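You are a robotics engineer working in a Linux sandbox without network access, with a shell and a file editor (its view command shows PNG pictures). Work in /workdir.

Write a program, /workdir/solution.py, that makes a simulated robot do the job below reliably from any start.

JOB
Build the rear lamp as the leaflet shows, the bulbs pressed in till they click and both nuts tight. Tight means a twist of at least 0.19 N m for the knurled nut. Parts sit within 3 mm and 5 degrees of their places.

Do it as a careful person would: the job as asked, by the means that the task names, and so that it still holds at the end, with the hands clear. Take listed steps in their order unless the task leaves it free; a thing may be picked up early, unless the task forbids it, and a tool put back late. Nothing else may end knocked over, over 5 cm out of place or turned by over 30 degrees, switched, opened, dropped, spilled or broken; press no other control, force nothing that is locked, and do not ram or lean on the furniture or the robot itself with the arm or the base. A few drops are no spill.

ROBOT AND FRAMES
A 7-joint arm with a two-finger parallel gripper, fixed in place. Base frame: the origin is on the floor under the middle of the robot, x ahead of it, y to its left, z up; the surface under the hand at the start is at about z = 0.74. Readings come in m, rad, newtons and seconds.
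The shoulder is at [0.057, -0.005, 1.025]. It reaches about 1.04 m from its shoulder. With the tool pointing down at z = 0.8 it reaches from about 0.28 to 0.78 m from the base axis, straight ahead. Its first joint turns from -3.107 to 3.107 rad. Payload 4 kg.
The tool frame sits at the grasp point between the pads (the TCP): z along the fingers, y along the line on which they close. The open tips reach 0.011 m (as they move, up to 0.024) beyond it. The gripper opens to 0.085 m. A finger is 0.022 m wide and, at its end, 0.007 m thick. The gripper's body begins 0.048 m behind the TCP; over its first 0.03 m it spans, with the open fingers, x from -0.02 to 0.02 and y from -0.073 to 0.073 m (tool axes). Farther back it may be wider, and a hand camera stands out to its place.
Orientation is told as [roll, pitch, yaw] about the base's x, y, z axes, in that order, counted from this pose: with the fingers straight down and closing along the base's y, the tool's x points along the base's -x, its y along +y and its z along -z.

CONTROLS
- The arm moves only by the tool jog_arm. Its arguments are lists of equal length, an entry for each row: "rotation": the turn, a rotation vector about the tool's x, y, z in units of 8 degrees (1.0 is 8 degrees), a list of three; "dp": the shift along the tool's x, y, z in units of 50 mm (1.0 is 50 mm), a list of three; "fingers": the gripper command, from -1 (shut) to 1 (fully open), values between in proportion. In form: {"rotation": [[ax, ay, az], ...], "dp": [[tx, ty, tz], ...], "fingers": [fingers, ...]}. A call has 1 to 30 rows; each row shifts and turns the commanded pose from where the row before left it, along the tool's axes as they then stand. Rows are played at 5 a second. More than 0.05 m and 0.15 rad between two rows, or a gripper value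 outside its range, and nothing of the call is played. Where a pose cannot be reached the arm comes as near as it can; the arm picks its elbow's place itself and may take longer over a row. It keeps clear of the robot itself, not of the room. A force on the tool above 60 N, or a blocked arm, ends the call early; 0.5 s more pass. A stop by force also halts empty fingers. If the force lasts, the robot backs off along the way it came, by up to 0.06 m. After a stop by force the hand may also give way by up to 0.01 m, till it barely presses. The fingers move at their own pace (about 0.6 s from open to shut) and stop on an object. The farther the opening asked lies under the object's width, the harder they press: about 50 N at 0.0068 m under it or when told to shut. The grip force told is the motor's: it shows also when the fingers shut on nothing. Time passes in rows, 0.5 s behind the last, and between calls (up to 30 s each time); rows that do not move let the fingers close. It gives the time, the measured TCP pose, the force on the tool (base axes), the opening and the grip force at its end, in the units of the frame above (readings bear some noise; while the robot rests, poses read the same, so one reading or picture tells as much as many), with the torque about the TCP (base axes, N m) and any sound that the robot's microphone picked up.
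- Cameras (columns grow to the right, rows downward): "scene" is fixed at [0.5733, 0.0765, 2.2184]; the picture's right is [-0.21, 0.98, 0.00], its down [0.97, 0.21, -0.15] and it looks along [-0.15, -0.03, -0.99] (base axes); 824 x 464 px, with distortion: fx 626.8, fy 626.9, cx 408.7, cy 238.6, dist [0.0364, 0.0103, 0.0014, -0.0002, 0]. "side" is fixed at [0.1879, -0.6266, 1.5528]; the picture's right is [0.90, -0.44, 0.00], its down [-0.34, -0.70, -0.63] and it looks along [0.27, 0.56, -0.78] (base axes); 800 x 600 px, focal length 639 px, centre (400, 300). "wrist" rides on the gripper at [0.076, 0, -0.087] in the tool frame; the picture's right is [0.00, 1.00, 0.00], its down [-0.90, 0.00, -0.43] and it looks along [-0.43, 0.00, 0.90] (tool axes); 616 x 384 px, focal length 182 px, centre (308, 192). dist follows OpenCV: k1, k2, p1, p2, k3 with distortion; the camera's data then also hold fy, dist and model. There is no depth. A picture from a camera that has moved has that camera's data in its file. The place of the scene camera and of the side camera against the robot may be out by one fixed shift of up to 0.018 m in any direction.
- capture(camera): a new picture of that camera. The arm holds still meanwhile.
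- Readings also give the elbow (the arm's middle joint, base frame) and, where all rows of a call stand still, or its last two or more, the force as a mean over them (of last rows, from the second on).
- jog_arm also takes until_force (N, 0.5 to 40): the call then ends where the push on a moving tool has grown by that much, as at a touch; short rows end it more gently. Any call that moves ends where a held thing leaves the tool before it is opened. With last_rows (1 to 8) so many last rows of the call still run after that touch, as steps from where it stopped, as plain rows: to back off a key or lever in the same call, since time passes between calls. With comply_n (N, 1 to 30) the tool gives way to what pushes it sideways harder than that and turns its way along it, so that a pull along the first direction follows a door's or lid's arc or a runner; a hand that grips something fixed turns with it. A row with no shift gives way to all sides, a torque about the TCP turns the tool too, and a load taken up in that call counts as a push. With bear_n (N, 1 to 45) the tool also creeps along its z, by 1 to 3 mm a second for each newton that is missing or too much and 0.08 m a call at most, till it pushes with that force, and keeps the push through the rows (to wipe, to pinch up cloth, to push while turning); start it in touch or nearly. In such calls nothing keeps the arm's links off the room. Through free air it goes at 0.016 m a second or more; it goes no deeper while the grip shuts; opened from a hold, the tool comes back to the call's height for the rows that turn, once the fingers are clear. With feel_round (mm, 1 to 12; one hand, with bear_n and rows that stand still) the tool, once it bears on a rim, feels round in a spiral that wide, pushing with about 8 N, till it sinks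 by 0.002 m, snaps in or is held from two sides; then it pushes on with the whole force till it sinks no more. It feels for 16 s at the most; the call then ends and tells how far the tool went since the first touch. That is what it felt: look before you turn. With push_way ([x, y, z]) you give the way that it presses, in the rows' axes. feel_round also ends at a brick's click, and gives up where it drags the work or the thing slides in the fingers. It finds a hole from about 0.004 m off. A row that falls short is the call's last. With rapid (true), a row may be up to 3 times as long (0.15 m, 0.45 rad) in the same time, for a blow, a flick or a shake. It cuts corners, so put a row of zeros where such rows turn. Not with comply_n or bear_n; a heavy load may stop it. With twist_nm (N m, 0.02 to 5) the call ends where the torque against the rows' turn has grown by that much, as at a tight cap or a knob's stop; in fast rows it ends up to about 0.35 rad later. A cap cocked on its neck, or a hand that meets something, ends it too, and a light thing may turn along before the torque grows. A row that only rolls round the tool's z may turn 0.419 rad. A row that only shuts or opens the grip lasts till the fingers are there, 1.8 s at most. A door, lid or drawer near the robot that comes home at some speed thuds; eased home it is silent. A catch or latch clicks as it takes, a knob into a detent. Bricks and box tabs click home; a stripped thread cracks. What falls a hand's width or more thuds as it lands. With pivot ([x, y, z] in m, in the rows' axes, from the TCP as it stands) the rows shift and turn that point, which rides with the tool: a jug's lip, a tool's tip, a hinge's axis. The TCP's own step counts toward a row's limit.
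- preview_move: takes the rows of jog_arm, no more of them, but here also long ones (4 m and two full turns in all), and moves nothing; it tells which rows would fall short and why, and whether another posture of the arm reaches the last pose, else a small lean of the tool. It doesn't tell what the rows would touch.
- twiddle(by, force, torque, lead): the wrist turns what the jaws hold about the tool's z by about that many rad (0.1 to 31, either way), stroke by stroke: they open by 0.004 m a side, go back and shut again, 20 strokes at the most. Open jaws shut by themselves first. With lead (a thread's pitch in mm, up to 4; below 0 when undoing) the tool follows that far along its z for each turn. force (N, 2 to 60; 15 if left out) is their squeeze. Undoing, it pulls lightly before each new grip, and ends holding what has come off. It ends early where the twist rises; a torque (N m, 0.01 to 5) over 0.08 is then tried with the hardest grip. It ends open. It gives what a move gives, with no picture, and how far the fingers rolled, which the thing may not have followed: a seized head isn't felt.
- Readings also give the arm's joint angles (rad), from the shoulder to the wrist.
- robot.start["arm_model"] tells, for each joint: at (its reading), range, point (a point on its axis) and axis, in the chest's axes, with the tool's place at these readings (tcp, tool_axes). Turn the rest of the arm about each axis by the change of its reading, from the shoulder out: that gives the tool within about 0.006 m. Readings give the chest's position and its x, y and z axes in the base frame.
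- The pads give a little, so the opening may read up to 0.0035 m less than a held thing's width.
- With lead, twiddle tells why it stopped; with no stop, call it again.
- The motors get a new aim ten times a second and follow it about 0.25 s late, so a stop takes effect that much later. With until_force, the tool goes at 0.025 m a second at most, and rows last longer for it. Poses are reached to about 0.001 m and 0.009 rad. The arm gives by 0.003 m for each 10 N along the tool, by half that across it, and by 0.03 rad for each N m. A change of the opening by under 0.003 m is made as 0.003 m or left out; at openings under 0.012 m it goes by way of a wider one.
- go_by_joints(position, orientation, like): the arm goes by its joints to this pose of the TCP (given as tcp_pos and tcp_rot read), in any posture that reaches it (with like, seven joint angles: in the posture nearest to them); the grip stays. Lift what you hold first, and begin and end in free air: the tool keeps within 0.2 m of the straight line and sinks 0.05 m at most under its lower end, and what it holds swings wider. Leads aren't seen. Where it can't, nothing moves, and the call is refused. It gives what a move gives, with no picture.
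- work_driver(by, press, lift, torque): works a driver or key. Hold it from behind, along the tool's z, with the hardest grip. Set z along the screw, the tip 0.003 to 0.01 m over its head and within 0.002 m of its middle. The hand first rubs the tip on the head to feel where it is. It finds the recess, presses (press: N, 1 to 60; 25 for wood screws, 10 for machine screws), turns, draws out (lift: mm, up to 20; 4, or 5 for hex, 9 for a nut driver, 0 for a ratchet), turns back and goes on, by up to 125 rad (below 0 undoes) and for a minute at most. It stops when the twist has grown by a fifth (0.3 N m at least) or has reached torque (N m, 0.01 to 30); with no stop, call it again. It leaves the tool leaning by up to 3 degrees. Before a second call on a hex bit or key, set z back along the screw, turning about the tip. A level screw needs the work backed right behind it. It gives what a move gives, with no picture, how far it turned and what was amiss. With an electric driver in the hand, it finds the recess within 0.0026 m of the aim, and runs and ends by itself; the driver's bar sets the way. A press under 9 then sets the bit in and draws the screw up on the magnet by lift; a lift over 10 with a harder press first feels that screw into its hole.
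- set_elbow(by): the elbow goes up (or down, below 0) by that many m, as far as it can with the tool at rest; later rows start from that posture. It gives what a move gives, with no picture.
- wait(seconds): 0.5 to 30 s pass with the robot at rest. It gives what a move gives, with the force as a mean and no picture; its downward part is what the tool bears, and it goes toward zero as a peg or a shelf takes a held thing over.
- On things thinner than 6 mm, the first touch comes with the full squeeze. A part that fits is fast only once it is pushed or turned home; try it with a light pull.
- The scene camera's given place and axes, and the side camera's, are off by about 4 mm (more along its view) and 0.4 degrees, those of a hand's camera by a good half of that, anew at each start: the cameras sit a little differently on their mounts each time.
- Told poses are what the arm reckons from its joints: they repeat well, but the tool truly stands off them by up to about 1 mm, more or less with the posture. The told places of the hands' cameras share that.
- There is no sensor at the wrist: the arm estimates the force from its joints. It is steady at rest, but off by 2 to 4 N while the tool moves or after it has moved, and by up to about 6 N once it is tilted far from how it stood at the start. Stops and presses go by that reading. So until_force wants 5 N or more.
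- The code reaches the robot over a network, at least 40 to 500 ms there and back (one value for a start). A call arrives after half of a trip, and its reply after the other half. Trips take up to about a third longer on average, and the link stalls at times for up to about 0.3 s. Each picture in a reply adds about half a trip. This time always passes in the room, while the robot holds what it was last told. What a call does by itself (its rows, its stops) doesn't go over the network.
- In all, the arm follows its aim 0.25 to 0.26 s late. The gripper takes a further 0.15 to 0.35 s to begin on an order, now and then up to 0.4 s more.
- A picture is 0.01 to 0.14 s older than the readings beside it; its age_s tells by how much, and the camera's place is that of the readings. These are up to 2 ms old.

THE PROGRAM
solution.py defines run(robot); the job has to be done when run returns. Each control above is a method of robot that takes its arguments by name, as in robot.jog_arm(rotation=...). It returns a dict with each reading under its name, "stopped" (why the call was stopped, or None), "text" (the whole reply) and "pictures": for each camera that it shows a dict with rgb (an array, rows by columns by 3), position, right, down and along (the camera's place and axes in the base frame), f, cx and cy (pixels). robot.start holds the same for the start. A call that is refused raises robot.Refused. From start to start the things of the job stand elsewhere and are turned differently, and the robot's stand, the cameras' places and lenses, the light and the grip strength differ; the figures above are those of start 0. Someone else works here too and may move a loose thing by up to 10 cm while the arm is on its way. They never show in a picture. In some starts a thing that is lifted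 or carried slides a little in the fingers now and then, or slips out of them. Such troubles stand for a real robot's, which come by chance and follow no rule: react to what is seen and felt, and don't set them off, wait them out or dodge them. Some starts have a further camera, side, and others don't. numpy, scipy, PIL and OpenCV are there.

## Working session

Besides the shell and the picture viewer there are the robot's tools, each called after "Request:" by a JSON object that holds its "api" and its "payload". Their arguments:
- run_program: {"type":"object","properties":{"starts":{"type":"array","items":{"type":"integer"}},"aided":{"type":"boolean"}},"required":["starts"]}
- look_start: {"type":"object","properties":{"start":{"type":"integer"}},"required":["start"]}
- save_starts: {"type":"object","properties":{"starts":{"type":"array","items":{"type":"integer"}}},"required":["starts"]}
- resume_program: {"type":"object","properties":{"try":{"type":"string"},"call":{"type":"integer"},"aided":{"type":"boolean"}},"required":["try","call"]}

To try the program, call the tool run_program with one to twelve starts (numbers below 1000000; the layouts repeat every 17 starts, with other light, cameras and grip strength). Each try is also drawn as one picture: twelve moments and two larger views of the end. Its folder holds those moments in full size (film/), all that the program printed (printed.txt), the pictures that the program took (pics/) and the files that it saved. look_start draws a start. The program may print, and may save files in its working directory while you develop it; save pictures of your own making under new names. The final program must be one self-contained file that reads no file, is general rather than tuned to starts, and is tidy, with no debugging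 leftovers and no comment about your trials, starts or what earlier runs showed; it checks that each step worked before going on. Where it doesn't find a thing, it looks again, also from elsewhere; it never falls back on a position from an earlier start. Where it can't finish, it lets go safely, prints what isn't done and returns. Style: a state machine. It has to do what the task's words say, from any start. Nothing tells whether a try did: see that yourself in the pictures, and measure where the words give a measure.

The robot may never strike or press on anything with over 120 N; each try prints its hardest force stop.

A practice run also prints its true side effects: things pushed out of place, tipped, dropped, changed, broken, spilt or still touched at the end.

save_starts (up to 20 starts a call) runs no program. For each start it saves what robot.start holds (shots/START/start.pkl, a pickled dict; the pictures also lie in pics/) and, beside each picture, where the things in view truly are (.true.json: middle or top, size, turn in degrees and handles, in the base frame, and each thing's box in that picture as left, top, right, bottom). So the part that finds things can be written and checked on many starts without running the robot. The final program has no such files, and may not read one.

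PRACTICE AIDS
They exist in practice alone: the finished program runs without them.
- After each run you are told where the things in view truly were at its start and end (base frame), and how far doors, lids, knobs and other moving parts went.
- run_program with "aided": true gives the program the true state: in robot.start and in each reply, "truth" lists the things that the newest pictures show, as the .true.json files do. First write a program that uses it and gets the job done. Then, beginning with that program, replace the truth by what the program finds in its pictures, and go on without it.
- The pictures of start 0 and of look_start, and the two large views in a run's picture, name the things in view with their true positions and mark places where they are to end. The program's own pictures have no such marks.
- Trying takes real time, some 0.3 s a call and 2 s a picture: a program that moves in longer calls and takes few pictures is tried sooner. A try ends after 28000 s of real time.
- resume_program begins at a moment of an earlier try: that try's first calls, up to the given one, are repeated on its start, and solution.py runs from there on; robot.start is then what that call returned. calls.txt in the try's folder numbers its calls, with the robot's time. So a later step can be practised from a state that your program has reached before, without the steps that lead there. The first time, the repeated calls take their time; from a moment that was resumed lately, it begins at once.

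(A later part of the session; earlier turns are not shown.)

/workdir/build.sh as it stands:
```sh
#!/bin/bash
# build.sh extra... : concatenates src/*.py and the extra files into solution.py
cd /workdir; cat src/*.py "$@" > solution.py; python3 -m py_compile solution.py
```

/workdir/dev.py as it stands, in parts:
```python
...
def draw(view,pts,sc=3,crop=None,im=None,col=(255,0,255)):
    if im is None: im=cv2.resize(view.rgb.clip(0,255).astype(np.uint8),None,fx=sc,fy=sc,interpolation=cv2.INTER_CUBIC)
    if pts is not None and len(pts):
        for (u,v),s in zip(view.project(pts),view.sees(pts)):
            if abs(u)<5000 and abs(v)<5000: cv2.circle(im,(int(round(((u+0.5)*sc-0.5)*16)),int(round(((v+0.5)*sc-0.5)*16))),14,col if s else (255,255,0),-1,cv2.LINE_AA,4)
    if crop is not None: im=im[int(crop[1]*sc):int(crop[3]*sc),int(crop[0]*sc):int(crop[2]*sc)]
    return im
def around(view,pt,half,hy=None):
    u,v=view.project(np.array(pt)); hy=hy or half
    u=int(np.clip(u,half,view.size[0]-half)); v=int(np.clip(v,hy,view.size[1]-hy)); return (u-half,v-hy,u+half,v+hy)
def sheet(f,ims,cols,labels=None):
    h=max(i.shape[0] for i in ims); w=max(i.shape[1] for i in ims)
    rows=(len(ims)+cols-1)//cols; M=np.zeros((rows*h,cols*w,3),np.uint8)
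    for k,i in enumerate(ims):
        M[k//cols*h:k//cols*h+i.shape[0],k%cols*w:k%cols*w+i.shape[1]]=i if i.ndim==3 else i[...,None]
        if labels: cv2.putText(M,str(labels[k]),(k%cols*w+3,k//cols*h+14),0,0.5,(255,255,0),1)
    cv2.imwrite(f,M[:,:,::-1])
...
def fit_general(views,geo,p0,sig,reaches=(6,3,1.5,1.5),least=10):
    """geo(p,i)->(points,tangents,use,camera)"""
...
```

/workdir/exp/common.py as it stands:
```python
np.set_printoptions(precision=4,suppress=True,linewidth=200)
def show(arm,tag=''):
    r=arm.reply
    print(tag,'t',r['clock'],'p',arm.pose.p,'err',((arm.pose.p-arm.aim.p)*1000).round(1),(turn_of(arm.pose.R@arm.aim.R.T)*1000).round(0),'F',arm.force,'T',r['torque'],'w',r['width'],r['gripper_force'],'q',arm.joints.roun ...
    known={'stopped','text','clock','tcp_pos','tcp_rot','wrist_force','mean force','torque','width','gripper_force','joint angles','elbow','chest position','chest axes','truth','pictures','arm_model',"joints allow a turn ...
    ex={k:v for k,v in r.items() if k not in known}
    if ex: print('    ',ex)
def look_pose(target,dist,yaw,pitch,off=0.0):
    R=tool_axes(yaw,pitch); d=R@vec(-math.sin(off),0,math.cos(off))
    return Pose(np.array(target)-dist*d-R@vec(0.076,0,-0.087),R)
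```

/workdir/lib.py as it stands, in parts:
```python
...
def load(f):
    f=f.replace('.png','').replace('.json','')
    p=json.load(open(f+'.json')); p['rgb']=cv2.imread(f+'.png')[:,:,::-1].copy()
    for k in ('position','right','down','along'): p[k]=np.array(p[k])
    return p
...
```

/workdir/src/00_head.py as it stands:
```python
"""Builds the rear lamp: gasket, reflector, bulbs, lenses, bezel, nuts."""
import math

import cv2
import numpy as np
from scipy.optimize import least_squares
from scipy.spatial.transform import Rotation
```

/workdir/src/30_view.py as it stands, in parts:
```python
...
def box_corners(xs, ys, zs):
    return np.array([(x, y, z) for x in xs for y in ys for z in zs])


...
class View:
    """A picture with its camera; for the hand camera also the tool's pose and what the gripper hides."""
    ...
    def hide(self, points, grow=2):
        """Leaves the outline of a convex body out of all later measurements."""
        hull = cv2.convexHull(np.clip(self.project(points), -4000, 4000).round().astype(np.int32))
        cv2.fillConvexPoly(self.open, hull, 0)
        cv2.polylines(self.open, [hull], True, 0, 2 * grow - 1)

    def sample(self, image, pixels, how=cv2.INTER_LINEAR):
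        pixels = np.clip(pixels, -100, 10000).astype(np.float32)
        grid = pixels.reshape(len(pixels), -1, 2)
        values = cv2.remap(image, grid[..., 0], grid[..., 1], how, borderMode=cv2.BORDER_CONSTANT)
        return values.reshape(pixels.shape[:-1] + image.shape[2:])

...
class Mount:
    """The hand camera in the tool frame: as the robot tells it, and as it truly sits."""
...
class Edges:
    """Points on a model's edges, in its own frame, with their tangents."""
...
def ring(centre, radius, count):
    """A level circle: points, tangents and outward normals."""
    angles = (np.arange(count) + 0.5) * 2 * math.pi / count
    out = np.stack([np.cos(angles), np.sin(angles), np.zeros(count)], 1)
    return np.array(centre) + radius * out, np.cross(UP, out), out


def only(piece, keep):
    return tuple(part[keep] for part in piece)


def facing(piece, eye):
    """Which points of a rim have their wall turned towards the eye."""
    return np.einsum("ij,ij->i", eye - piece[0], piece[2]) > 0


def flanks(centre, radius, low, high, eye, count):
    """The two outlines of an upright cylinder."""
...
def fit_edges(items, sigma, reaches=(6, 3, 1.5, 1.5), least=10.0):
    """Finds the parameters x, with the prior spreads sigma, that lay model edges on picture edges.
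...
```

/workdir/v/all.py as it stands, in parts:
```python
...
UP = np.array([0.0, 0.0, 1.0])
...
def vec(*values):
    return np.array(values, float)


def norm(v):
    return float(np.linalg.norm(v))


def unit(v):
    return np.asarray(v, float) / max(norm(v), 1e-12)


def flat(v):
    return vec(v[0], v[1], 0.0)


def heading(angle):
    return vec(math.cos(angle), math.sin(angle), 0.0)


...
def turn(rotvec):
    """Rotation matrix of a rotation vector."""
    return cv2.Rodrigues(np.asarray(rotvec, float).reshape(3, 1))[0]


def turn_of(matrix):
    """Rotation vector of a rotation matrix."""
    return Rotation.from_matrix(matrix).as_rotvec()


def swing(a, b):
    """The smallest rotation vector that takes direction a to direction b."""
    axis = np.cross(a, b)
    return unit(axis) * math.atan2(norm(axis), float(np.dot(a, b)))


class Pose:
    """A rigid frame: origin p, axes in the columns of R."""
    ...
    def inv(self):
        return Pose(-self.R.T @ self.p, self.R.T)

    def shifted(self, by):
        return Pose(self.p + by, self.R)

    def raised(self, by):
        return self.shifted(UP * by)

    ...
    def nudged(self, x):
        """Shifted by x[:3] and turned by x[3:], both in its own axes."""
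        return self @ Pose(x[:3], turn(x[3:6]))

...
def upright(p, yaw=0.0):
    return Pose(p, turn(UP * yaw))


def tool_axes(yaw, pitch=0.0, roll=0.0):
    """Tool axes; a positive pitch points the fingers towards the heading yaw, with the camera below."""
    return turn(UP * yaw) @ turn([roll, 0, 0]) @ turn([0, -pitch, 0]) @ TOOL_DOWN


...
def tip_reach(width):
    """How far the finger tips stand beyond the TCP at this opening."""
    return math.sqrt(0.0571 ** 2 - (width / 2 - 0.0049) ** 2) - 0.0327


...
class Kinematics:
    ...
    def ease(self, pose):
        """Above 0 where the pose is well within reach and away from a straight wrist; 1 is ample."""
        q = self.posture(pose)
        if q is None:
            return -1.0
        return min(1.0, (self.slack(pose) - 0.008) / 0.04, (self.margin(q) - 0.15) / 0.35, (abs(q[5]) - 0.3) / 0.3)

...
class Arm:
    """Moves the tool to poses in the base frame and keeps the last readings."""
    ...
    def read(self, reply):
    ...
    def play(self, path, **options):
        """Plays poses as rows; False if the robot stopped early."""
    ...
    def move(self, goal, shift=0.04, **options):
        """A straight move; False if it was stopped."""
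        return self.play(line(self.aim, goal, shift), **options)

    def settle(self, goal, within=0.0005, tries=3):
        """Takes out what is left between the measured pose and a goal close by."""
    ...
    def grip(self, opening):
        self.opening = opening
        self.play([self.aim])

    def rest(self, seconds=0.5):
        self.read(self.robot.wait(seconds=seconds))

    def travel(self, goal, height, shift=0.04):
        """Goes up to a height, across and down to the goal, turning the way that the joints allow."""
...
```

View /workdir/v/a.png

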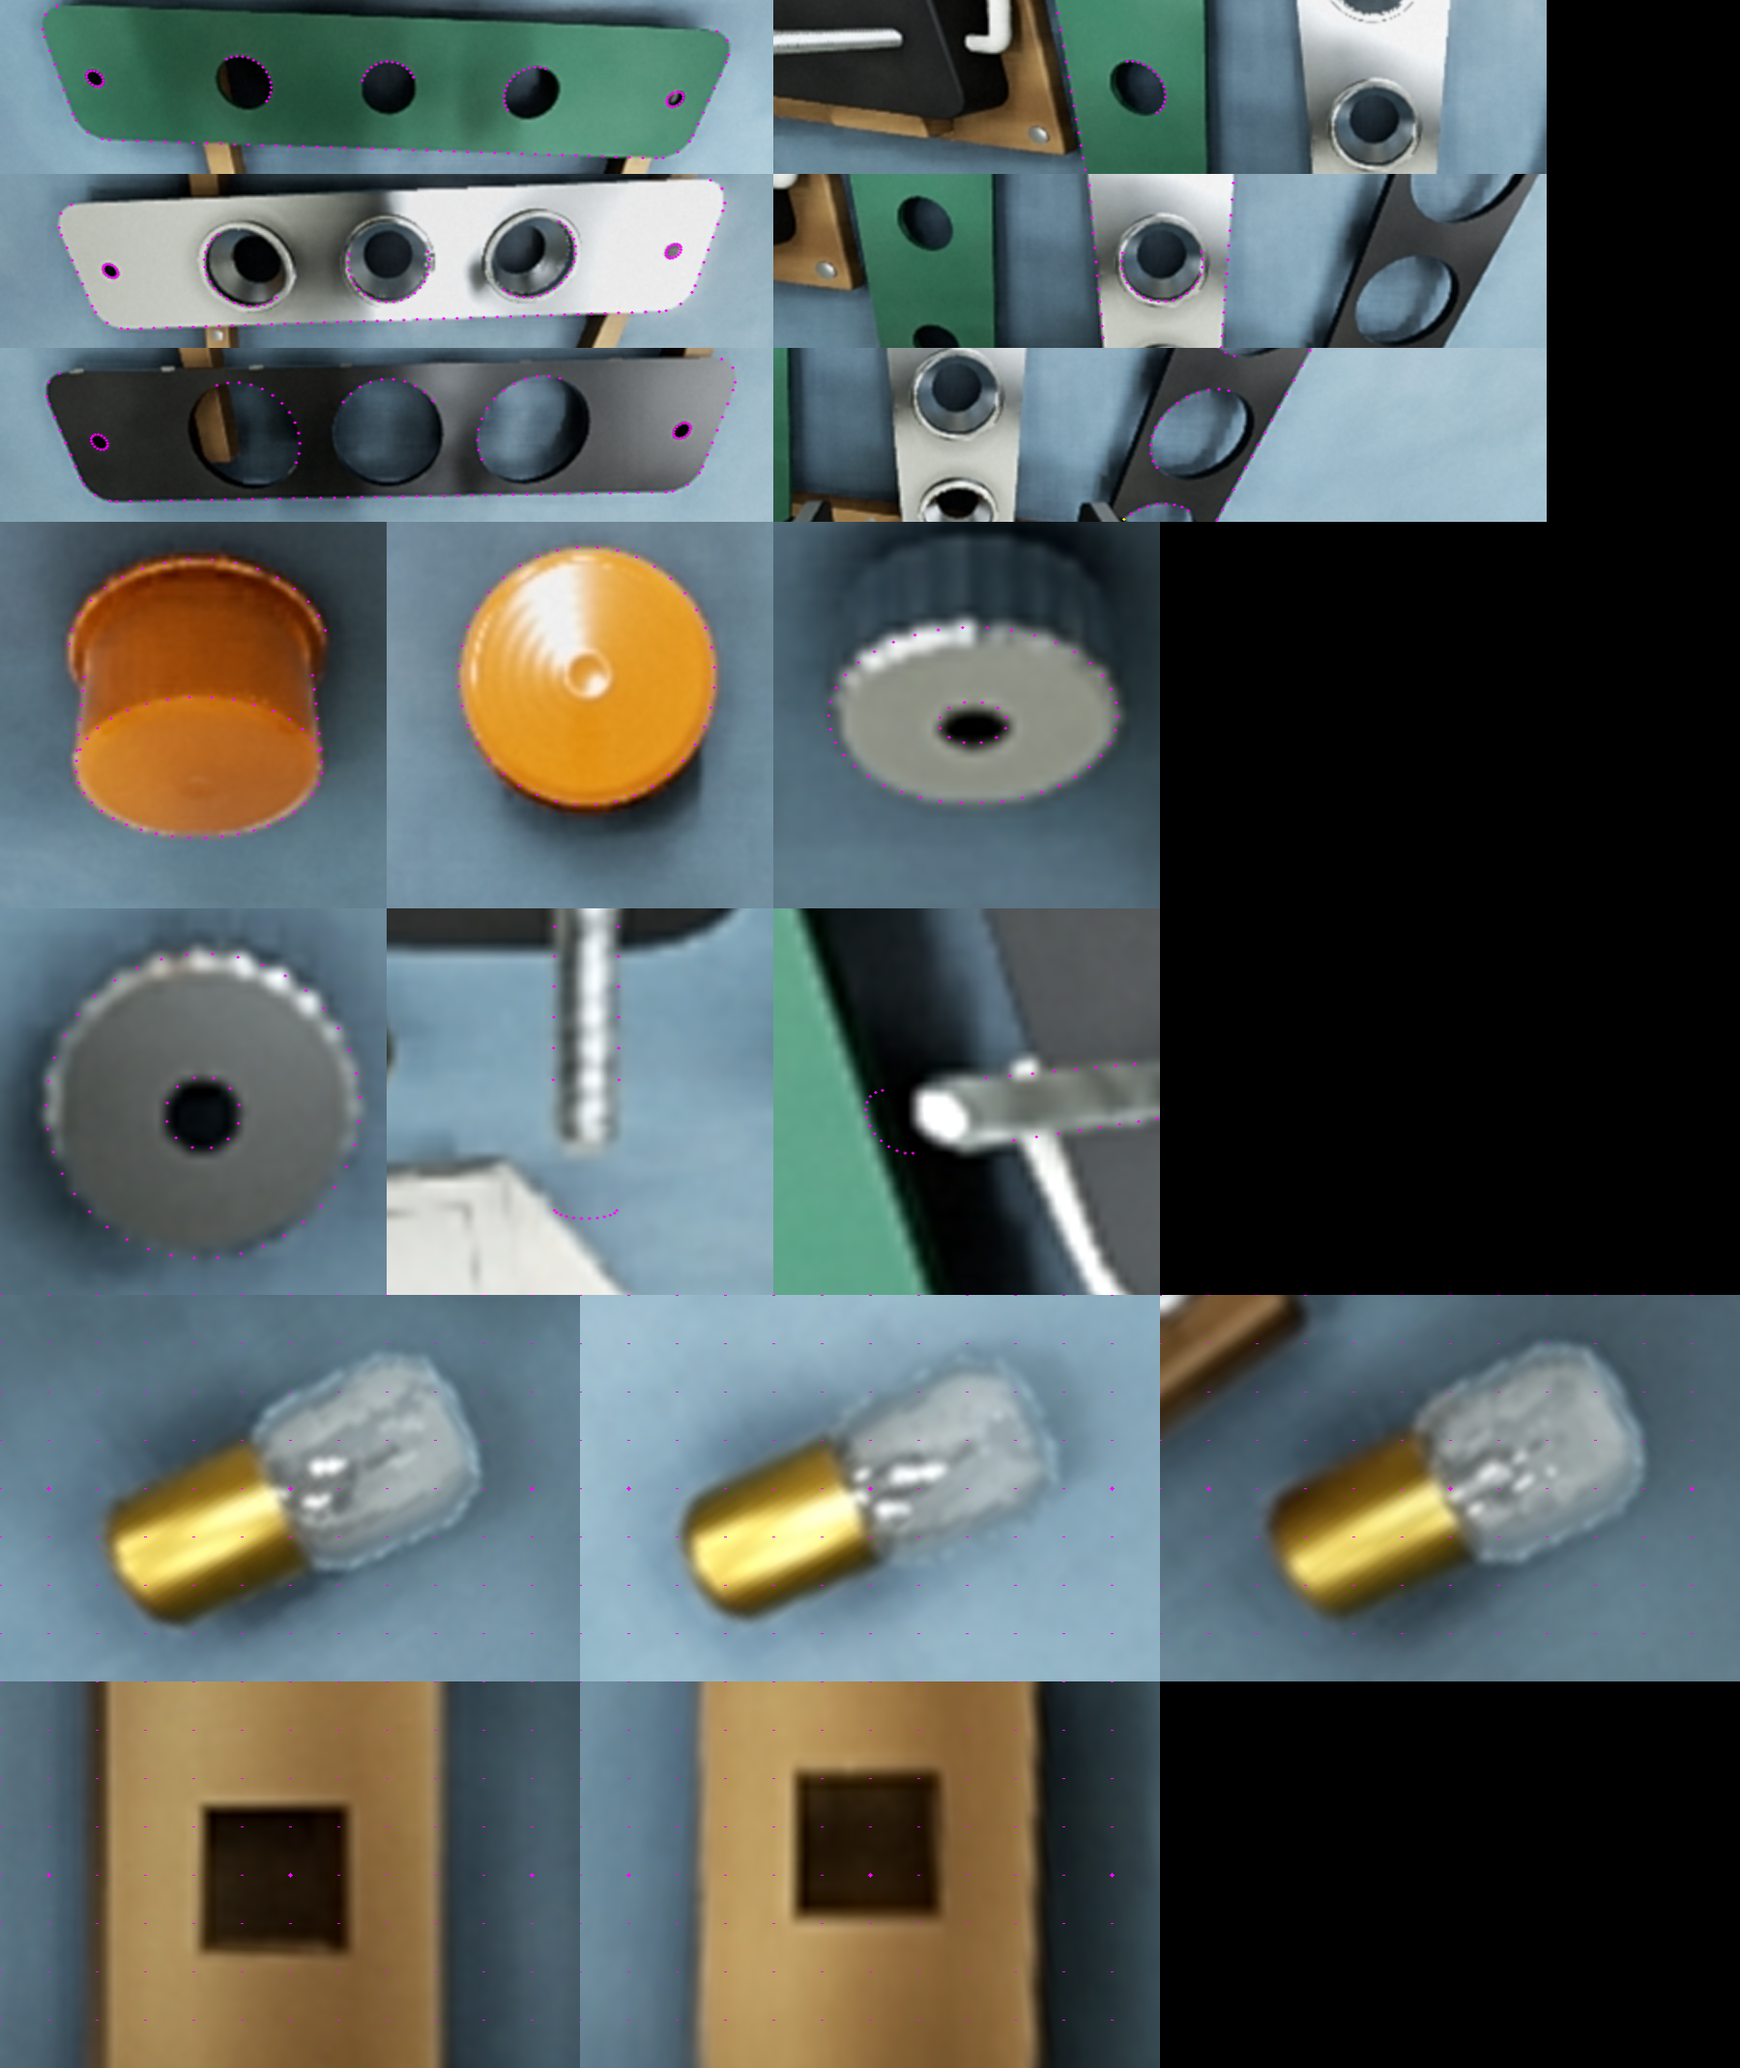

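```bash
cd /workdir; cat > t4.py <<'EOF'
from dev import *
S=pickle.load(open('runs/005_start0/shots.pkl','rb'))
m=Mount(); Rc=turn([0.00028,0.00023,-0.00285])@m.told.R
ims=[]
def go(idx,sig):
    V=[View(S[i][1],S[i][2]) for i in idx]
    def geo(p,i):
        w=V[i].width; tip=tip_reach(w)+p.get('dt',0); y=w/2+p.get('dy',0); hx=p['hx']; P=[];T=[]
        for s in (1,-1):
            for x in np.linspace(-0.008,0.008,6): P.append((x,s*y,tip)); T.append((1,0,0))
            for z in np.linspace(0.003,0.03,10): P.append((-hx,s*y,tip-z)); T.append((0,0,1))
            for t in np.linspace(0.0022,0.0044,3): P.append((hx,s*(y+t),tip)); T.append((0,1,0))
        return np.array(P),np.array(T,float),np.ones(len(P),bool),Pose(m.told.p+[p['c0'],p['c1'],p['c2']],Rc)
    p,r,sd=fit_general(V,geo,dict(c0=-0.0005,c1=-0.00185,c2=-0.0045,hx=0.011),sig,(3,2,1.5,1.5))
    print(idx,{k:round(float(v)*1000,2) for k,v in p.items()},{k:round(float(v)*1000,2) for k,v in sd.items()},np.round([np.median(abs(x)) for x in r],2))
    ims.append(draw(V[0],geo(p,0)[0],6,(220,205,400,275)))
s=dict(c0=.004,c1=.004,c2=.004)
for i in (27,28,29,30,31,32,33,13,16,18): go([i],s)
go([27,28,29,30,31,32,33],s); go([27,28,29,30,31,32,33],dict(s,dy=.001,hx=.001))
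sheet('v/a.png',[ims[0],ims[2],ims[5]],1)
EOF
python3 t4.py
```

```text
[27] {'c0': -1.05, 'c1': -1.73, 'c2': -5.21, 'hx': 11.0} {'c0': 0.35, 'c1': 0.14, 'c2': 0.56} [0.09]
[28] {'c0': -1.29, 'c1': -1.74, 'c2': -4.57, 'hx': 11.0} {'c0': 0.42, 'c1': 0.14, 'c2': 0.71} [0.07]
[29] {'c0': -1.17, 'c1': -1.74, 'c2': -4.47, 'hx': 11.0} {'c0': 0.49, 'c1': 0.14, 'c2': 0.85} [0.06]
[30] {'c0': -1.18, 'c1': -1.72, 'c2': -4.0, 'hx': 11.0} {'c0': 0.57, 'c1': 0.15, 'c2': 1.05} [0.1]
[31] {'c0': -0.47, 'c1': -1.77, 'c2': -2.77, 'hx': 11.0} {'c0': 0.77, 'c1': 0.18, 'c2': 1.37} [0.31]
[32] {'c0': -0.86, 'c1': -1.71, 'c2': -1.72, 'hx': 11.0} {'c0': 0.93, 'c1': 0.17, 'c2': 1.59} [0.28]
[33] {'c0': -0.77, 'c1': -1.69, 'c2': -1.49, 'hx': 11.0} {'c0': 1.2, 'c1': 0.18, 'c2': 2.06} [0.23]
[13] {'c0': -1.06, 'c1': -1.7, 'c2': -5.23, 'hx': 11.0} {'c0': 0.35, 'c1': 0.14, 'c2': 0.56} [0.05]
[16] {'c0': -1.08, 'c1': -1.78, 'c2': -5.27, 'hx': 11.0} {'c0': 0.34, 'c1': 0.14, 'c2': 0.56} [0.05]
[18] {'c0': -0.98, 'c1': -1.76, 'c2': -5.12, 'hx': 11.0} {'c0': 0.31, 'c1': 0.14, 'c2': 0.52} [0.09]
[27, 28, 29, 30, 31, 32, 33] {'c0': -1.04, 'c1': -1.74, 'c2': -1.65, 'hx': 11.0} {'c0': 0.19, 'c1': 0.06, 'c2': 0.38} [0.09 0.2  0.16 0.24 0.27 0.29 0.3 ]
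[27, 28, 29, 30, 31, 32, 33] {'c0': 0.51, 'c1': -1.74, 'c2': -5.47, 'hx': 9.88, 'dy': 0.22} {'c0': 0.37, 'c1': 0.06, 'c2': 0.59, 'dy': 0.13, 'hx': 0.19} [0.11 0.08 0.06 0.07 0.1  0.15 0.13]
```

View /workdir/v/a.png

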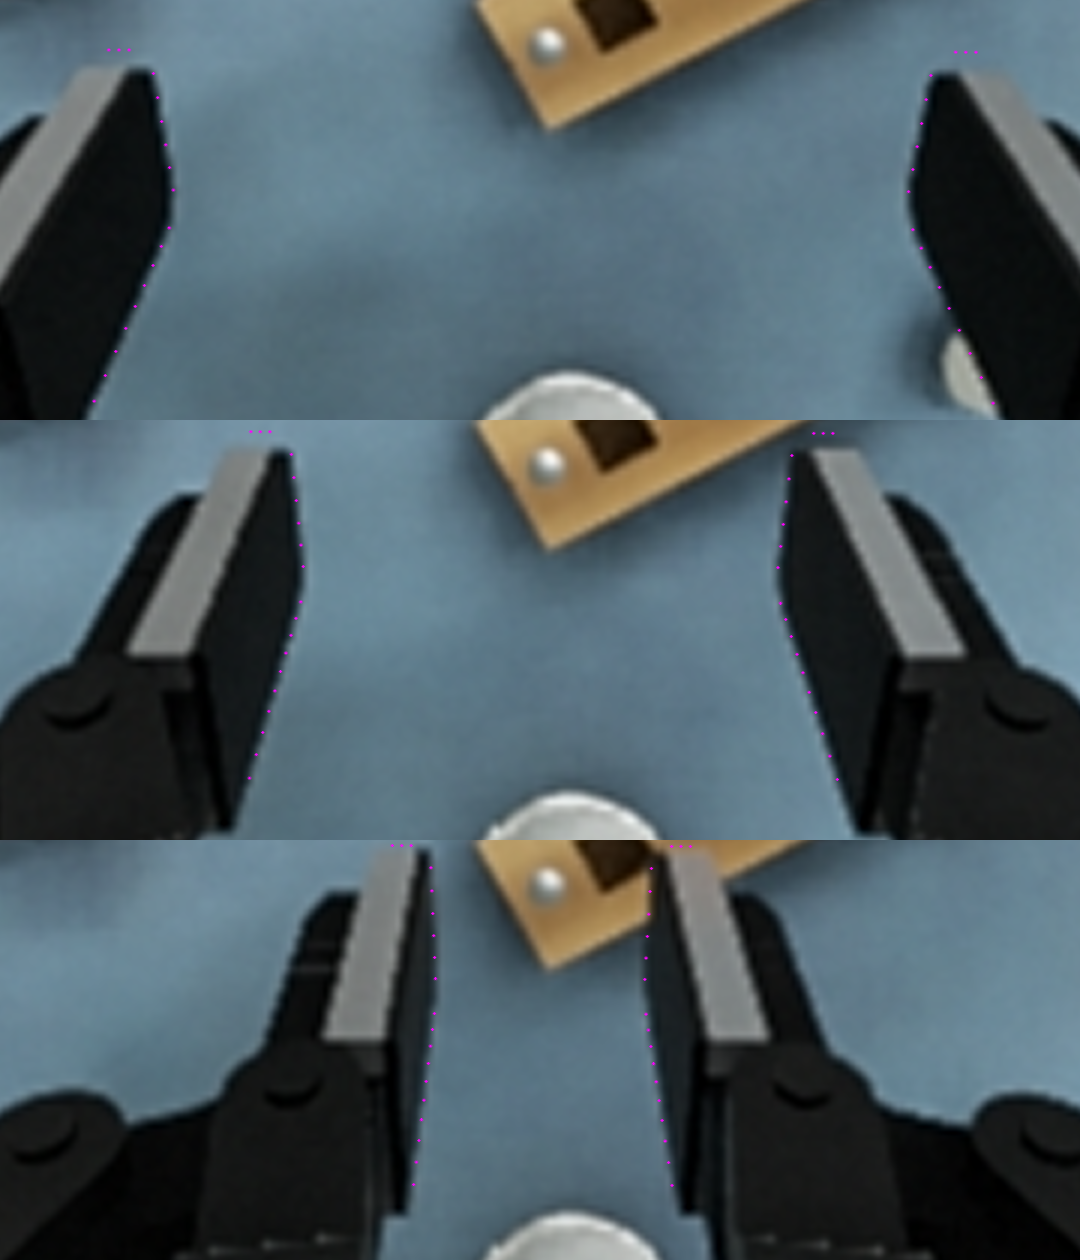

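```bash
cd /workdir; cat > src/40_parts.py <<'EOF'
# ---------------------------------------------------------------- the kit
# Each part's frame sits in the middle of its underside, z up; a plate's x runs along it.
# The housing's frame sits in the middle of its top face, x towards the amber end.

PITCH, STUD_X, STUD_R, STUD_TOP = 0.062, 0.125, 0.003, 0.036
SOCKET_TOP, HOUSING_TOP = 0.014, 0.032
PLATE_HALF = vec(0.14, 0.029)
LENS_R, LENS_TOP, FLANGE_R, FLANGE_TOP = 0.023, 0.032, 0.0265, 0.002
NUT_R, NUT_TOP = 0.013, 0.017
CAP_R, CAP_TOP, GLASS_R, BULB_TOP = 0.0072, 0.018, 0.009, 0.038
BULB_LIES = math.radians(85)


def rounded_rectangle(half, corner, z):
    """The rim of a plate: points, tangents and outward normals."""
    points, normals = [], []
    for side in (1, -1):
        for x in np.linspace(-1, 1, 45) * (half[0] - corner):
            points.append((x, side * half[1], z))
            normals.append((0, side, 0))
        for y in np.linspace(-1, 1, 8) * (half[1] - corner):
            points.append((side * half[0], y, z))
            normals.append((side, 0, 0))
        for angle in (0.3, 0.8, 1.3, -0.3, -0.8, -1.3):
            out = heading(angle) * (side, 1, 1)
            points.append(vec(*((half - corner) * np.sign(out[:2])), z) + corner * out)
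            normals.append(out)
    return np.array(points), np.cross(UP, normals), np.array(normals, float)


def lathe(profile, centre=(0, 0, 0)):
    """Points on a turned body, from its (radius, height) profile."""
    return np.vstack([ring(vec(*centre) + UP * z, radius, 48)[0] for radius, z in profile])


def outline(body, eye, count):
    """The outline of a convex body as seen from the eye."""
    look = turn(swing(UP, unit(body.mean(0) - eye)))
    local = (body - eye) @ look
    image = (1000 * local[:, :2] / local[:, 2:]).astype(np.float32)
    corners = cv2.convexHull(image, returnPoints=False).ravel()
    corners = np.r_[corners, corners[0]]
    ends = np.r_[0, np.cumsum(np.linalg.norm(np.diff(image[corners], axis=0), axis=1))]
    at = (np.arange(count) + 0.5) * ends[-1] / count
    piece = np.searchsorted(ends, at) - 1
    steps = np.diff(body[corners], axis=0)[piece]
    part = (at - ends[piece]) / (ends[piece + 1] - ends[piece])
    return body[corners][piece] + steps * part[:, None], steps / np.linalg.norm(steps, axis=1, keepdims=True)


def clean_rim(rim, eye):
    """The stretches of a top rim that hide their wall, so that they make one edge only."""
    sight = eye - rim[0]
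    return only(rim, np.einsum("ij,ij->i", sight, rim[2]) < 0.04 * np.linalg.norm(sight, axis=1))


def hole(centre, radius, count):
    points, tangents, out = ring(centre, radius, count)
    return points, tangents, -out


def socket_edges(eye):
    rims = [(ring((x, 0, SOCKET_TOP), 0.0107, 24), hole((x, 0, SOCKET_TOP), 0.0075, 24)) for x in (-PITCH, 0, PITCH)]
    return [clean_rim(outer, eye) for outer, _ in rims] + [inner for _, inner in rims]


def stud_edges(eye, low):
    return [flanks((x, 0, 0), STUD_R, low, STUD_TOP - 0.003, eye, 8) for x in (-STUD_X, STUD_X)
            if norm(flat(eye) - (x, 0, 0)) > 0.3 * eye[2]]


def housing_edges(eye):
    rim = rounded_rectangle(vec(0.1428, 0.0318), 0.0144, 0.0)
    return Edges(clean_rim(rim, eye), *socket_edges(eye), *stud_edges(eye, 0.008))


def pad_edges(width):
    """The edges of the pads' inner faces, in the tool frame."""
    tip = tip_reach(width)
    ends = [(x, side * width / 2, tip) for side in (1, -1) for x in np.linspace(-0.008, 0.006, 8)]
    backs = [(-0.0107, side * width / 2, tip - z) for side in (1, -1) for z in np.linspace(0.004, 0.03, 12)]
    return Edges((np.array(ends), np.tile([1.0, 0, 0], (len(ends), 1))), (np.array(backs), np.tile(UP, (len(backs), 1))))


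class Plate:
    """A flat part with three windows and a stud hole at each end."""

    width = 2 * PLATE_HALF[1]

    def __init__(self, name, thickness, window, seat, collar=0.0):
        self.name, self.thickness, self.window, self.seat, self.collar = name, thickness, window, seat, collar
        self.body = box_corners(*[(-h, h) for h in PLATE_HALF], (0, thickness + collar))

    def edges(self, eye):
        top = self.thickness
        pieces = [clean_rim(rounded_rectangle(PLATE_HALF, 0.0123, top), eye)]
        pieces += [ring((x, 0, top), 0.0033, 12) for x in (-STUD_X, STUD_X)]
        pieces += [clean_rim(hole((x, 0, top + self.collar), self.window, 36), eye) for x in (-PITCH, 0, PITCH)]
        return Edges(*pieces)


class Lens:
    width = 2 * LENS_R
    dome = lathe([(LENS_R, FLANGE_TOP), (LENS_R, LENS_TOP - 0.002), (LENS_R - 0.0017, LENS_TOP - 0.0003)])
    body = np.vstack([dome, lathe([(FLANGE_R, 0), (FLANGE_R, FLANGE_TOP)])])

    def __init__(self, colour, x):
        self.name, self.colour, self.x = colour + " lens", colour, x

    def edges(self, eye):
        dome = outline(self.dome, eye, 64)
        top, flange = ring((0, 0, LENS_TOP - 0.001), LENS_R - 0.0004, 48), ring((0, 0, 0.0005), FLANGE_R, 48)
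        return Edges(only(dome, dome[0][:, 2] > 0.012), only(top, facing(top, eye)), only(flange, facing(flange, eye)))


class Nut:
    name, width = "nut", 2 * NUT_R
    body = lathe([(NUT_R, 0), (NUT_R, NUT_TOP)])

    def edges(self, eye):
        return Edges(ring((0, 0, NUT_TOP - 0.0005), NUT_R - 0.0001, 40), ring((0, 0, NUT_TOP), 0.003, 20))


class Bulb:
    name, width = "bulb", 2 * GLASS_R
    cap = lathe([(CAP_R - 0.0015, 0), (CAP_R, 0.0018), (CAP_R, CAP_TOP)])
    glass = lathe([(CAP_R, CAP_TOP), (GLASS_R, CAP_TOP + 0.004), (GLASS_R, BULB_TOP - 0.004), (0.006, BULB_TOP)])
    body = np.vstack([cap, glass])

    def edges(self, eye):
        cap, glass = outline(self.cap, eye, 56), outline(self.glass, eye, 24)
        neck = ring((0, 0, CAP_TOP), CAP_R, 24)
        return Edges(only(cap, cap[0][:, 2] < CAP_TOP - 0.001), only(neck, facing(neck, eye)),
                     only(glass, glass[0][:, 2] > CAP_TOP + 0.003))


GASKET = Plate("gasket", 0.004, 0.0118, seat=0.0)
REFLECTOR = Plate("reflector", 0.010, 0.0175, seat=0.004, collar=0.006)
BEZEL = Plate("bezel", 0.006, 0.0238, seat=0.016)
LENSES = [Lens("amber", PITCH), Lens("red", 0.0), Lens("white", -PITCH)]
NUT, BULB = Nut(), Bulb()


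def fit_pose(views, model, guess, sigma, reaches=(6, 3, 1.5, 1.5)):
    """Refines a pose in one or more views; sigma tells how far it may shift and turn in its own axes."""
    fit = fit_edges([(view, model, lambda x: (guess.nudged(x), None)) for view in views], sigma, reaches)
    return guess.nudged(fit.x), fit


def calibrate(views, mount, housing):
    """Finds the hand camera's true seat and the housing together, from the housing and the open fingers."""
    def seat(x):
        return Pose(mount.true.p + x[:3], turn(x[3:6]) @ mount.true.R)

    def housing_at(x):
        return housing.nudged(vec(*x[6:9], 0, 0, x[9]))

    items = []
    for view in views:
        bare = view.unmasked()
        items.append((view, housing_edges, lambda x, view=view: (housing_at(x), view.tool @ seat(x))))
        items.append((bare, lambda eye, view=view: pad_edges(view.width),
                      lambda x, view=view: (view.tool, view.tool @ seat(x))))
    fit = fit_edges(items, [0.004] * 3 + [0.007] * 3 + [0.006] * 3 + [0.04], (8, 6, 4, 2, 1.5, 1.5))
    return seat(fit.x), housing_at(fit.x), fit


EOF
python3 - <<'EOF'
import re
s=open('/workdir/src/30_view.py').read()
s=s.replace('''    def sample(self, image''','''    def unmasked(self):
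        twin = copy.copy(self)
        twin.open = np.ones_like(self.open)
        return twin

    def sample(self, image''')
open('/workdir/src/30_view.py','w').write(s)
s=open('/workdir/src/00_head.py').read().replace('import math','import copy\nimport math').replace('from scipy.optimize import least_squares\n','')
open('/workdir/src/00_head.py','w').write(s)
EOF
cat > t5.py <<'EOF'
from dev import *
import time
S=pickle.load(open('runs/005_start0/shots.pkl','rb'))
for idx in ([0,1,2,3,4,5,6,7,8,9],[1,2,6],[4,6,7],[1,6],[6]):
    m=Mount(); t=time.time()
    s,h,f=calibrate([View(S[i][1],S[i][2],m) for i in idx],m,upright([0.487,0.053,0.772],1.55))
    print(idx,((s.p-m.told.p)*1000).round(2),(turn_of(s.R@m.told.R.T)*1000).round(1),h.p,round(h.yaw,4),round(f.share,2),f.spread*1000,round(time.time()-t,2))
m=Mount(); m.true,h,f=calibrate([View(S[i][1],S[i][2],m) for i in range(10)],m,upright([0.487,0.053,0.772],1.55))
V=[View(s[1],s[2],m) for s in S]; ims=[]
def go(part,idx,g,sig,half,sc):
    for i in idx:
        p,f=fit_pose([V[i]],part.edges,g,sig); print(part.name,i,p.p,(turn_of(p.R)*1000).round(0),round(f.share,2),f.count,(f.spread*1000).round(1))
        if half: ims.append(draw(V[i],p(part.edges(p.inv()(V[i].camera.p)).points),sc,around(V[i],p(part.body.mean(0)),half)))
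sp=[.004,.004,.004,.05,.02,.03]
go(GASKET,[25,22],upright([.5,.255,.754],-.035),sp,0,0);go(REFLECTOR,[23,22,24],upright([.499,.361,.754],.157),sp,0,0);go(BEZEL,[26,22],upright([.503,.481,.754],.017),sp,0,0)
sp=[.003,.003,.003,1e-5,1e-5,1e-5]
go(LENSES[0],[12,13],upright([.347,-.193,.74]),sp,50,3);go(LENSES[2],[14],upright([.578,-.36,.74]),sp,50,3);go(NUT,[15,16],upright([.594,-.25,.74]),sp,25,6)
def lying(c,a): R=turn(UP*a)@turn([0,BULB_LIES,0]); return Pose(np.array(c)-0.019*R[:,2],R)
sp=[.001,.003,.003,.2,.03,1e-5]
go(BULB,[17,18],lying([.613,.122,.7487],math.radians(-78+25)),sp,25,6);go(BULB,[19],lying([.412,-.112,.7487],math.radians(234+25)),sp,25,6)
sheet('v/a.png',ims,4)
EOF
python3 t5.py
```

```text
[0, 1, 2, 3, 4, 5, 6, 7, 8, 9] [-0.82 -1.86 -4.3 ] [ 0.6  2.3 -4.3] [0.49   0.0495 0.7703] 1.572 0.91 [0.1468 0.1752 0.1464 0.6912 0.8404 1.2317 0.0463 0.0309 0.1394 1.223 ] 0.47
[1, 2, 6] [-0.9  -1.85 -4.65] [ 0.3  2.8 -3.9] [0.4901 0.0495 0.7709] 1.5715 0.94 [0.3002 0.2375 0.2845 1.0267 1.8567 1.6863 0.0725 0.054  0.2771 1.6603] 0.13
[4, 6, 7] [-0.83 -1.65 -4.07] [ 1.1  2.2 -2.7] [0.49   0.0493 0.7702] 1.5706 0.92 [0.2879 0.2849 0.2826 1.2284 1.6466 1.9826 0.1079 0.1026 0.2861 1.947 ] 0.13
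[1, 6] [-0.91 -1.83 -5.41] [ 0.5  2.6 -3.9] [0.4901 0.0495 0.7718] 1.5713 0.96 [0.3683 0.3323 0.391  1.5104 2.2527 2.297  0.0826 0.0565 0.4088 2.321 ] 0.1
[6] [-0.63 -1.56 -4.93] [-0.2 -2.3 -0.9] [0.4895 0.0491 0.7712] 1.5686 0.94 [0.4972 0.6007 0.593  2.2497 4.6243 5.3463 0.4825 0.5436 0.6023 5.4081] 0.05
gasket 25 [0.4997 0.2552 0.7531] [ -2.  -1. -33.] 0.99 146 [ 0.2  0.1  0.2 10.7  2.2  1.6]
gasket 22 [0.5    0.2551 0.7535] [  1.   1. -33.] 1.0 88 [ 0.2  0.4  0.7 11.2 10.3  7.2]
reflector 23 [0.4992 0.3606 0.753 ] [ 17.   3. 167.] 0.96 139 [ 0.2  0.2  0.2 10.3  2.6  1.7]
reflector 22 [0.4985 0.3603 0.7544] [-23.  -1. 166.] 0.96 116 [ 0.3  0.2  0.5 19.9  7.7  1.7]
reflector 24 [0.4987 0.3599 0.7531] [  8.  -1. 165.] 0.99 143 [0.2 0.3 0.2 6.9 2.6 3.8]
bezel 26 [0.5038 0.4805 0.7531] [-7.  0. 24.] 0.95 134 [ 0.2  0.1  0.2 10.6  2.4  1.6]
bezel 22 [0.5033 0.4802 0.7532] [-1. -2. 20.] 0.98 82 [0.2 0.6 0.6 7.6 7.4 7.1]
amber lens 12 [ 0.3464 -0.1918  0.7395] [-0. -0. -0.] 0.73 57 [0.2 0.7 0.5 0.  0.  0. ]
amber lens 13 [ 0.347  -0.1939  0.7397] [ 0.  0. -0.] 1.0 64 [0.1 0.2 0.5 0.  0.  0. ]
white lens 14 [ 0.5766 -0.3596  0.7397] [-0. -0. -0.] 0.79 62 [0.5 0.4 0.5 0.  0.  0. ]
nut 15 [ 0.5937 -0.2489  0.7398] [-0. -0.  0.] 0.93 56 [0.2 1.3 1.  0.  0.  0. ]
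nut 16 [ 0.5933 -0.2502  0.7404] [ 0.  0. -0.] 0.95 57 [0.3 0.2 1.1 0.  0.  0. ]
bulb 17 [0.6016 0.1369 0.7468] [ 698. 1363. -759.] 0.9 62 [ 0.8  0.3  0.3 16.7 26.5  0. ]
bulb 18 [0.6017 0.137  0.7469] [ 698. 1361. -759.] 0.9 63 [ 0.9  0.3  0.3 17.8 25.4  0. ]
bulb 19 [ 0.4158 -0.0944  0.7469] [ 1289.  1041. -1409.] 0.91 63 [ 0.8  0.4  0.3 18.8 25.   0. ]
```

View /workdir/v/a.png

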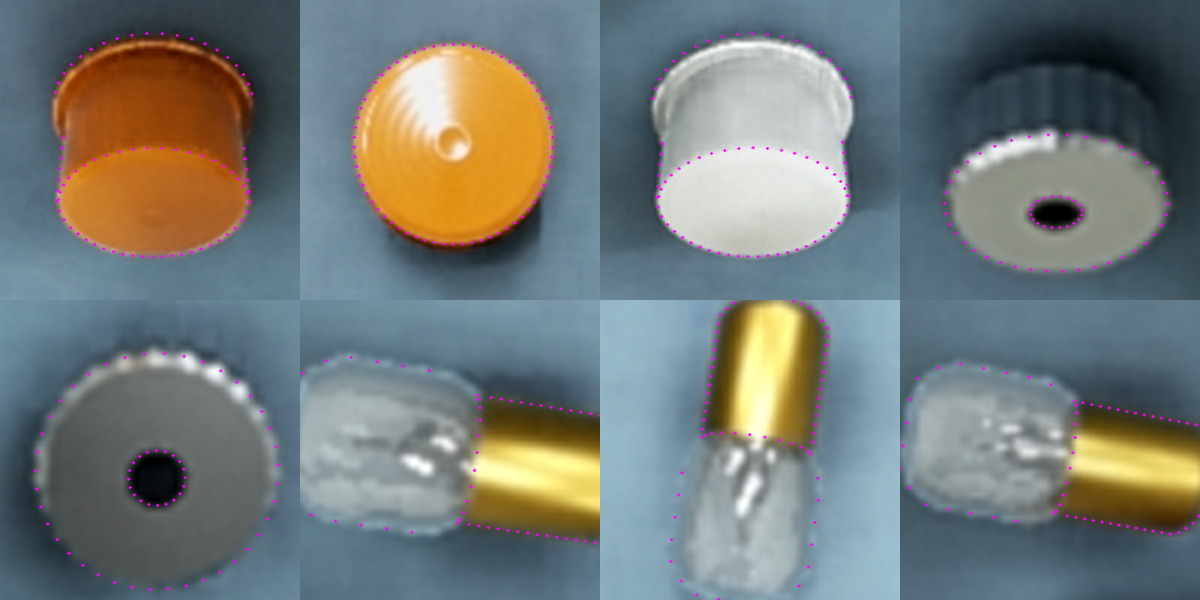

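```bash
cd /workdir; sed -i 's/ring((0, 0, 0.0005), FLANGE_R, 48)/ring((0, 0, FLANGE_TOP), FLANGE_R, 48)/' src/40_parts.py
cat >> exp/common.py <<'EOF'
import pickle
class X:
    def __init__(s,robot):
        s.robot=robot; s.arm=Arm(robot); s.mount=Mount(); s.shots=[]; s.truth=robot.start.get('truth')
    def look(s,tag=''):
        s.arm.play([s.arm.aim]*2)
        r=s.robot.capture(camera='wrist'); p=r['pictures']['wrist']; s.truth=r.get('truth')
        v=View(p,s.arm.width,s.mount); s.shots.append((tag,p,s.arm.width,s.mount.true.p,s.mount.true.R)); return v
    def save(s): pickle.dump(s.shots,open('shots.pkl','wb'))
    def true(s,name):
        return [t for t in s.arm.reply['truth'] if name in t['name']]
    def calib(s,H):
        vs=[]
        for yaw,pitch,dist,off in [(-1.57,0,0.17,0.1),(-3.14,0,0.17,0.1),(-3.14,0.3,0.17,0.3)]:
            s.arm.travel(look_pose(H.p,dist,yaw,pitch,off),0.9); vs.append(s.look('cal'))
        s.mount.true,s.H,f=calibrate(vs,s.mount,H); print('cal',s.mount.true.p,turn_of(s.mount.true.R@s.mount.told.R.T),s.H.p,s.H.yaw,f.share)
    def known(s):
        s.mount.true=Pose(s.mount.told.p+[-0.0009,-0.00183,-0.0052],turn([0.0005,0.0026,-0.0039])@s.mount.told.R); s.H=upright([0.4901,0.0495,0.7717],1.571)
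    def plate(s,part,guess,off=0.031,yaw=math.pi,under=0.002):
        arm=s.arm; arm.grip(0.078)
        R=tool_axes(guess.yaw+yaw); sg=round(R[:,0]@guess.R[:,0])
        arm.travel(Pose(guess((sg*off,0,0.1)),R),0.88)
        v=s.look(part.name); P,f=fit_pose([v],part.edges,guess,[.004,.004,.004,.05,.02,.03]); print('plate',P.p,P.yaw,f.share)
        g=Pose(P((sg*off,0,tip_reach(0.058)-under)),tool_axes(P.yaw+yaw))
        arm.move(g.raised(0.02)); arm.move(g,0.01); arm.settle(g); arm.rest(); show(arm,'before'); arm.grip(0.0); show(arm,'grip')
        held=arm.pose.inv()@P
        arm.move(arm.aim.raised(0.03),0.01); arm.rest(); show(arm,'lifted')
        H=s.H
        T=upright(H((0,0,STUD_TOP+0.003)),H.yaw)
        if part is BEZEL: T=upright(H((0,0,0.049)),H.yaw)
        if arm.kin.ease(T@held.inv())<0.5: T=upright(T.p,H.yaw+math.pi)
        arm.travel((T@held.inv()).shifted(H.R[:,1]*0.07),0.88)
        v=s.look('beside'); P,f=fit_pose([v],part.edges,v.tool@held,[.003,.002,.003,.01,.03,.02]); h2=v.tool.inv()@P
        print('held',(h2.p-held.p)*1000,turn_of(held.R.T@h2.R)*1000,f.share,f.spread*1000); held=h2
        v.hide(P(part.body)); H2,f=fit_pose([v],housing_edges,H,[.002,.002,.001,1e-5,1e-5,.005],(3,1.5,1.5)); print('housing',H2.p,H2.yaw,f.share,f.spread*1000)
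        arm.travel(T@held.inv(),0.8)
        for k in range(5):
            v=s.look('over'); P,f=fit_pose([v],part.edges,v.tool@held,[.001,.001,.001,.003,.01,.005],(3,1.5,1.5)); h2=v.tool.inv()@P
            e=P([(STUD_X,0,0),(-STUD_X,0,0)])-T([(STUD_X,0,0),(-STUD_X,0,0)])
            print('over',(h2.p-held.p)*1000,turn_of(held.R.T@h2.R)*1000,round(f.share,2),'err',(e*1000).round(2).tolist()); held=h2
            if np.abs(e[:,:2]).max()<0.0003: break
            arm.move(T@P.inv()@arm.aim)
        arm.move(arm.aim.raised(-0.01),0.001,until_force=6); show(arm,'thread'); s.look('threaded')
        arm.move(arm.aim.raised(-(T.p[2]-H.p[2]-part.seat-0.01+0.003)),0.003,until_force=6); show(arm,'down')
        v=s.look('down'); P,f=fit_pose([v],part.edges,v.tool@held,[.002,.002,.003,.01,.03,.01]); print('down',H.inv()(P.p)*1000,turn_of(P.R),f.share)
        arm.grip(0.07); show(arm,'open'); arm.travel(look_pose(H.p,0.17,-3.14,0,0.1),0.87)
        v=s.look('done'); P,f=fit_pose([v],part.edges,upright(H((0,0,part.seat)),H.yaw),[.002,.002,.003,.01,.03,.01]); print('done',H.inv()(P.p)*1000,turn_of(P.R),f.share,s.true(part.name))
EOF
cat > exp/e2.py <<'EOF'
def run(robot):
    x=X(robot)
    try:
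        x.calib(upright([0.487,0.053,0.772],1.55))
        x.plate(GASKET,upright([.5,.255,.754],-.035))
        x.plate(REFLECTOR,upright([.499,.361,.754],.157))
    finally: x.save()
EOF
./build.sh exp/common.py exp/e2.py
```

```text
(no output)
```

Request:
{"api": "run_program", "payload": {"starts": [0], "aided": true}}

```text
start 0: the program ran to its end; ended at 120 s after 85 calls; force stops 0; side effects: none; picture: runs/006_start0/film.png
truly, at the start (base frame, m): lamp gasket middle [0.5, 0.255, 0.756], turned -2.0 degrees; lamp reflector middle [0.499, 0.361, 0.762], turned 9.0 degrees; amber lens middle [0.347, -0.193, 0.756], turned 124.0 degrees; red lens middle [0.375, -0.397, 0.756], turned 115.0 degrees; white lens middle [0.578, -0.36, 0.756], turned -82.0 degrees; lamp bezel middle [0.503, 0.481, 0.757], turned 1.0 degrees; lamp bulb middle [0.613, 0.122, 0.749], turned -168.0 degrees; lamp bulb middle [0.313, -0.045, 0.749], turned 82.0 degrees; lamp bulb middle [0.412, -0.112, 0.749], turned 144.0 degrees; knurled nut middle [0.616, -0.14, 0.748], turned -62.0 degrees; knurled nut middle [0.594, -0.25, 0.748], turned -117.0 degrees
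truly, at the end (base frame, m): lamp gasket middle [0.49, 0.051, 0.774], turned 90.0 degrees; lamp reflector middle [0.49, 0.05, 0.784], turned 90.0 degrees; amber lens middle [0.347, -0.193, 0.756], turned 124.0 degrees; red lens middle [0.375, -0.397, 0.756], turned 115.0 degrees; white lens middle [0.578, -0.36, 0.756], turned -82.0 degrees; lamp bezel middle [0.503, 0.481, 0.757], turned 1.0 degrees; lamp bulb middle [0.613, 0.122, 0.749], turned -168.0 degrees; lamp bulb middle [0.313, -0.045, 0.749], turned 82.0 degrees; lamp bulb middle [0.412, -0.112, 0.749], turned 144.0 degrees; knurled nut middle [0.616, -0.14, 0.748], turned -62.0 degrees; knurled nut middle [0.594, -0.25, 0.748], turned -117.0 degrees; leaflet middle [0.822, -0.022, 0.873], turned -76.0 degrees
576  0.2834 0.7394] [-0.0004  0.0004  1.5758] 0.7853403141361257 [{'name': 'lamp gasket', 'centre': [0.49, 0.051, 0.774], 'size': [0.28, 0.058, 0.004], 'yaw': 90.0, 'tilt': 0, 'foot_top_z': [0.772, 0.776]}]
plate [0.4986 0.3602 0.7541] 0.16798401798617543 0.9673202614379085
before t 82.8 p [0.529  0.3656 0.7714] err [-0.2  0.2  0.2] [-6.  0. -1.] F [ 0.38  1.07 -0.49] T [-0.08, -0.03, 0.04] w 0.0781 0.1 q [ 0.55  0.97 -0.22  1.25  0.23  0.95 -0.64] None 
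grip t 84.7 p [0.5293 0.3656 0.7716] err [0.1 0.2 0.4] [ 1.  2. -1.] F [0.14 1.05 0.72] T [-0.24, 0.47, 0.13] w 0.0581 49.9 q [ 0.54  0.97 -0.23  1.26  0.23  0.94 -0.64] None 
lifted t 87.6 p [0.5299 0.3653 0.8015] err [ 0.7 -0.1  0.3] [ 1.  1. -1.] F [ 0.05  1.13 -0.89] T [-0.2, -0.02, -0.12] w 0.0581 49.5 q [ 0.54  0.92 -0.24  1.24  0.22  1.   -0.63] None 
held [ 0.5379 -0.3116  0.9298] [ 0.1662 -3.0653 -2.9423] 0.872093023255814 [0.128  0.2826 0.5212 8.0223 6.0779 2.8573]
housing [0.4903 0.0493 0.7708] 1.5735108902690482 0.9775280898876404 [0.1185 0.3701 0.4002 0.01   0.01   3.2403]
over [-0.0324 -0.0153 -0.1023] [0.0836 0.416  0.034 ] 0.91 err [[0.34, -1.48, 0.72], [0.43, -1.48, 0.79]]
over [ 0.0236  0.0194 -0.0642] [-0.0226  0.2702 -0.1651] 0.9 err [[-0.54, 0.1, -0.25], [1.51, 0.12, -0.04]]
over [-0.0141 -0.0327  0.0054] [0.0607 0.4319 0.1459] 0.9 err [[0.26, 0.2, 0.21], [0.17, 0.2, 0.27]]
thread t 105.8 p [0.49   0.0811 0.8183] err [ 0.6 -0.4  0.9] [-0. -2.  7.] F [-0.3  0.2 -0.3] T [0.14, -0.07, 0.17] w 0.0581 49.9 q [-0.21  0.7  -0.61  1.83  0.55  0.79  0.9 ] None 
down t 110.6 p [0.4899 0.0809 0.7945] err [0. 0. 0.] [-0. -0.  7.] F [-0.7  1.8  0.9] T [-0.21, 0.08, 0.05] w 0.0581 49.6 q [-0.19  0.74 -0.57  1.85  0.58  0.74  0.87] stopped in row 10: the force on the tool changed by as much as was asked; the commanded pose now lies on the row's line, as far along as the tool got 
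     {'stopped in row 10': "the force on the tool changed by as much as was asked; the commanded pose now lies on the row's line, as far along as the tool got"}
down [-0.2812  0.17    5.5174] [0.0031 0.0012 1.5727] 0.9069767441860465
open t 113.7 p [0.4899 0.0809 0.7944] err [ 0.   0.  -0.1] [ 1. -9.  6.] F [-0.23  1.27  0.64] T [-0.15, 0.13, -0.01] w 0.07 0.1 q [-0.19  0.74 -0.57  1.86  0.58  0.72  0.86] None 
done [-0.2615  0.1252  5.26  ] [0.0053 0.0018 1.5739] 0.8571428571428571 [{'name': 'lamp reflector', 'centre': [0.49, 0.05, 0.784], 'size': [0.28, 0.058, 0.016], 'yaw': 90.0, 'tilt': 0, 'foot_top_z': [0.776, 0.792]}]
```

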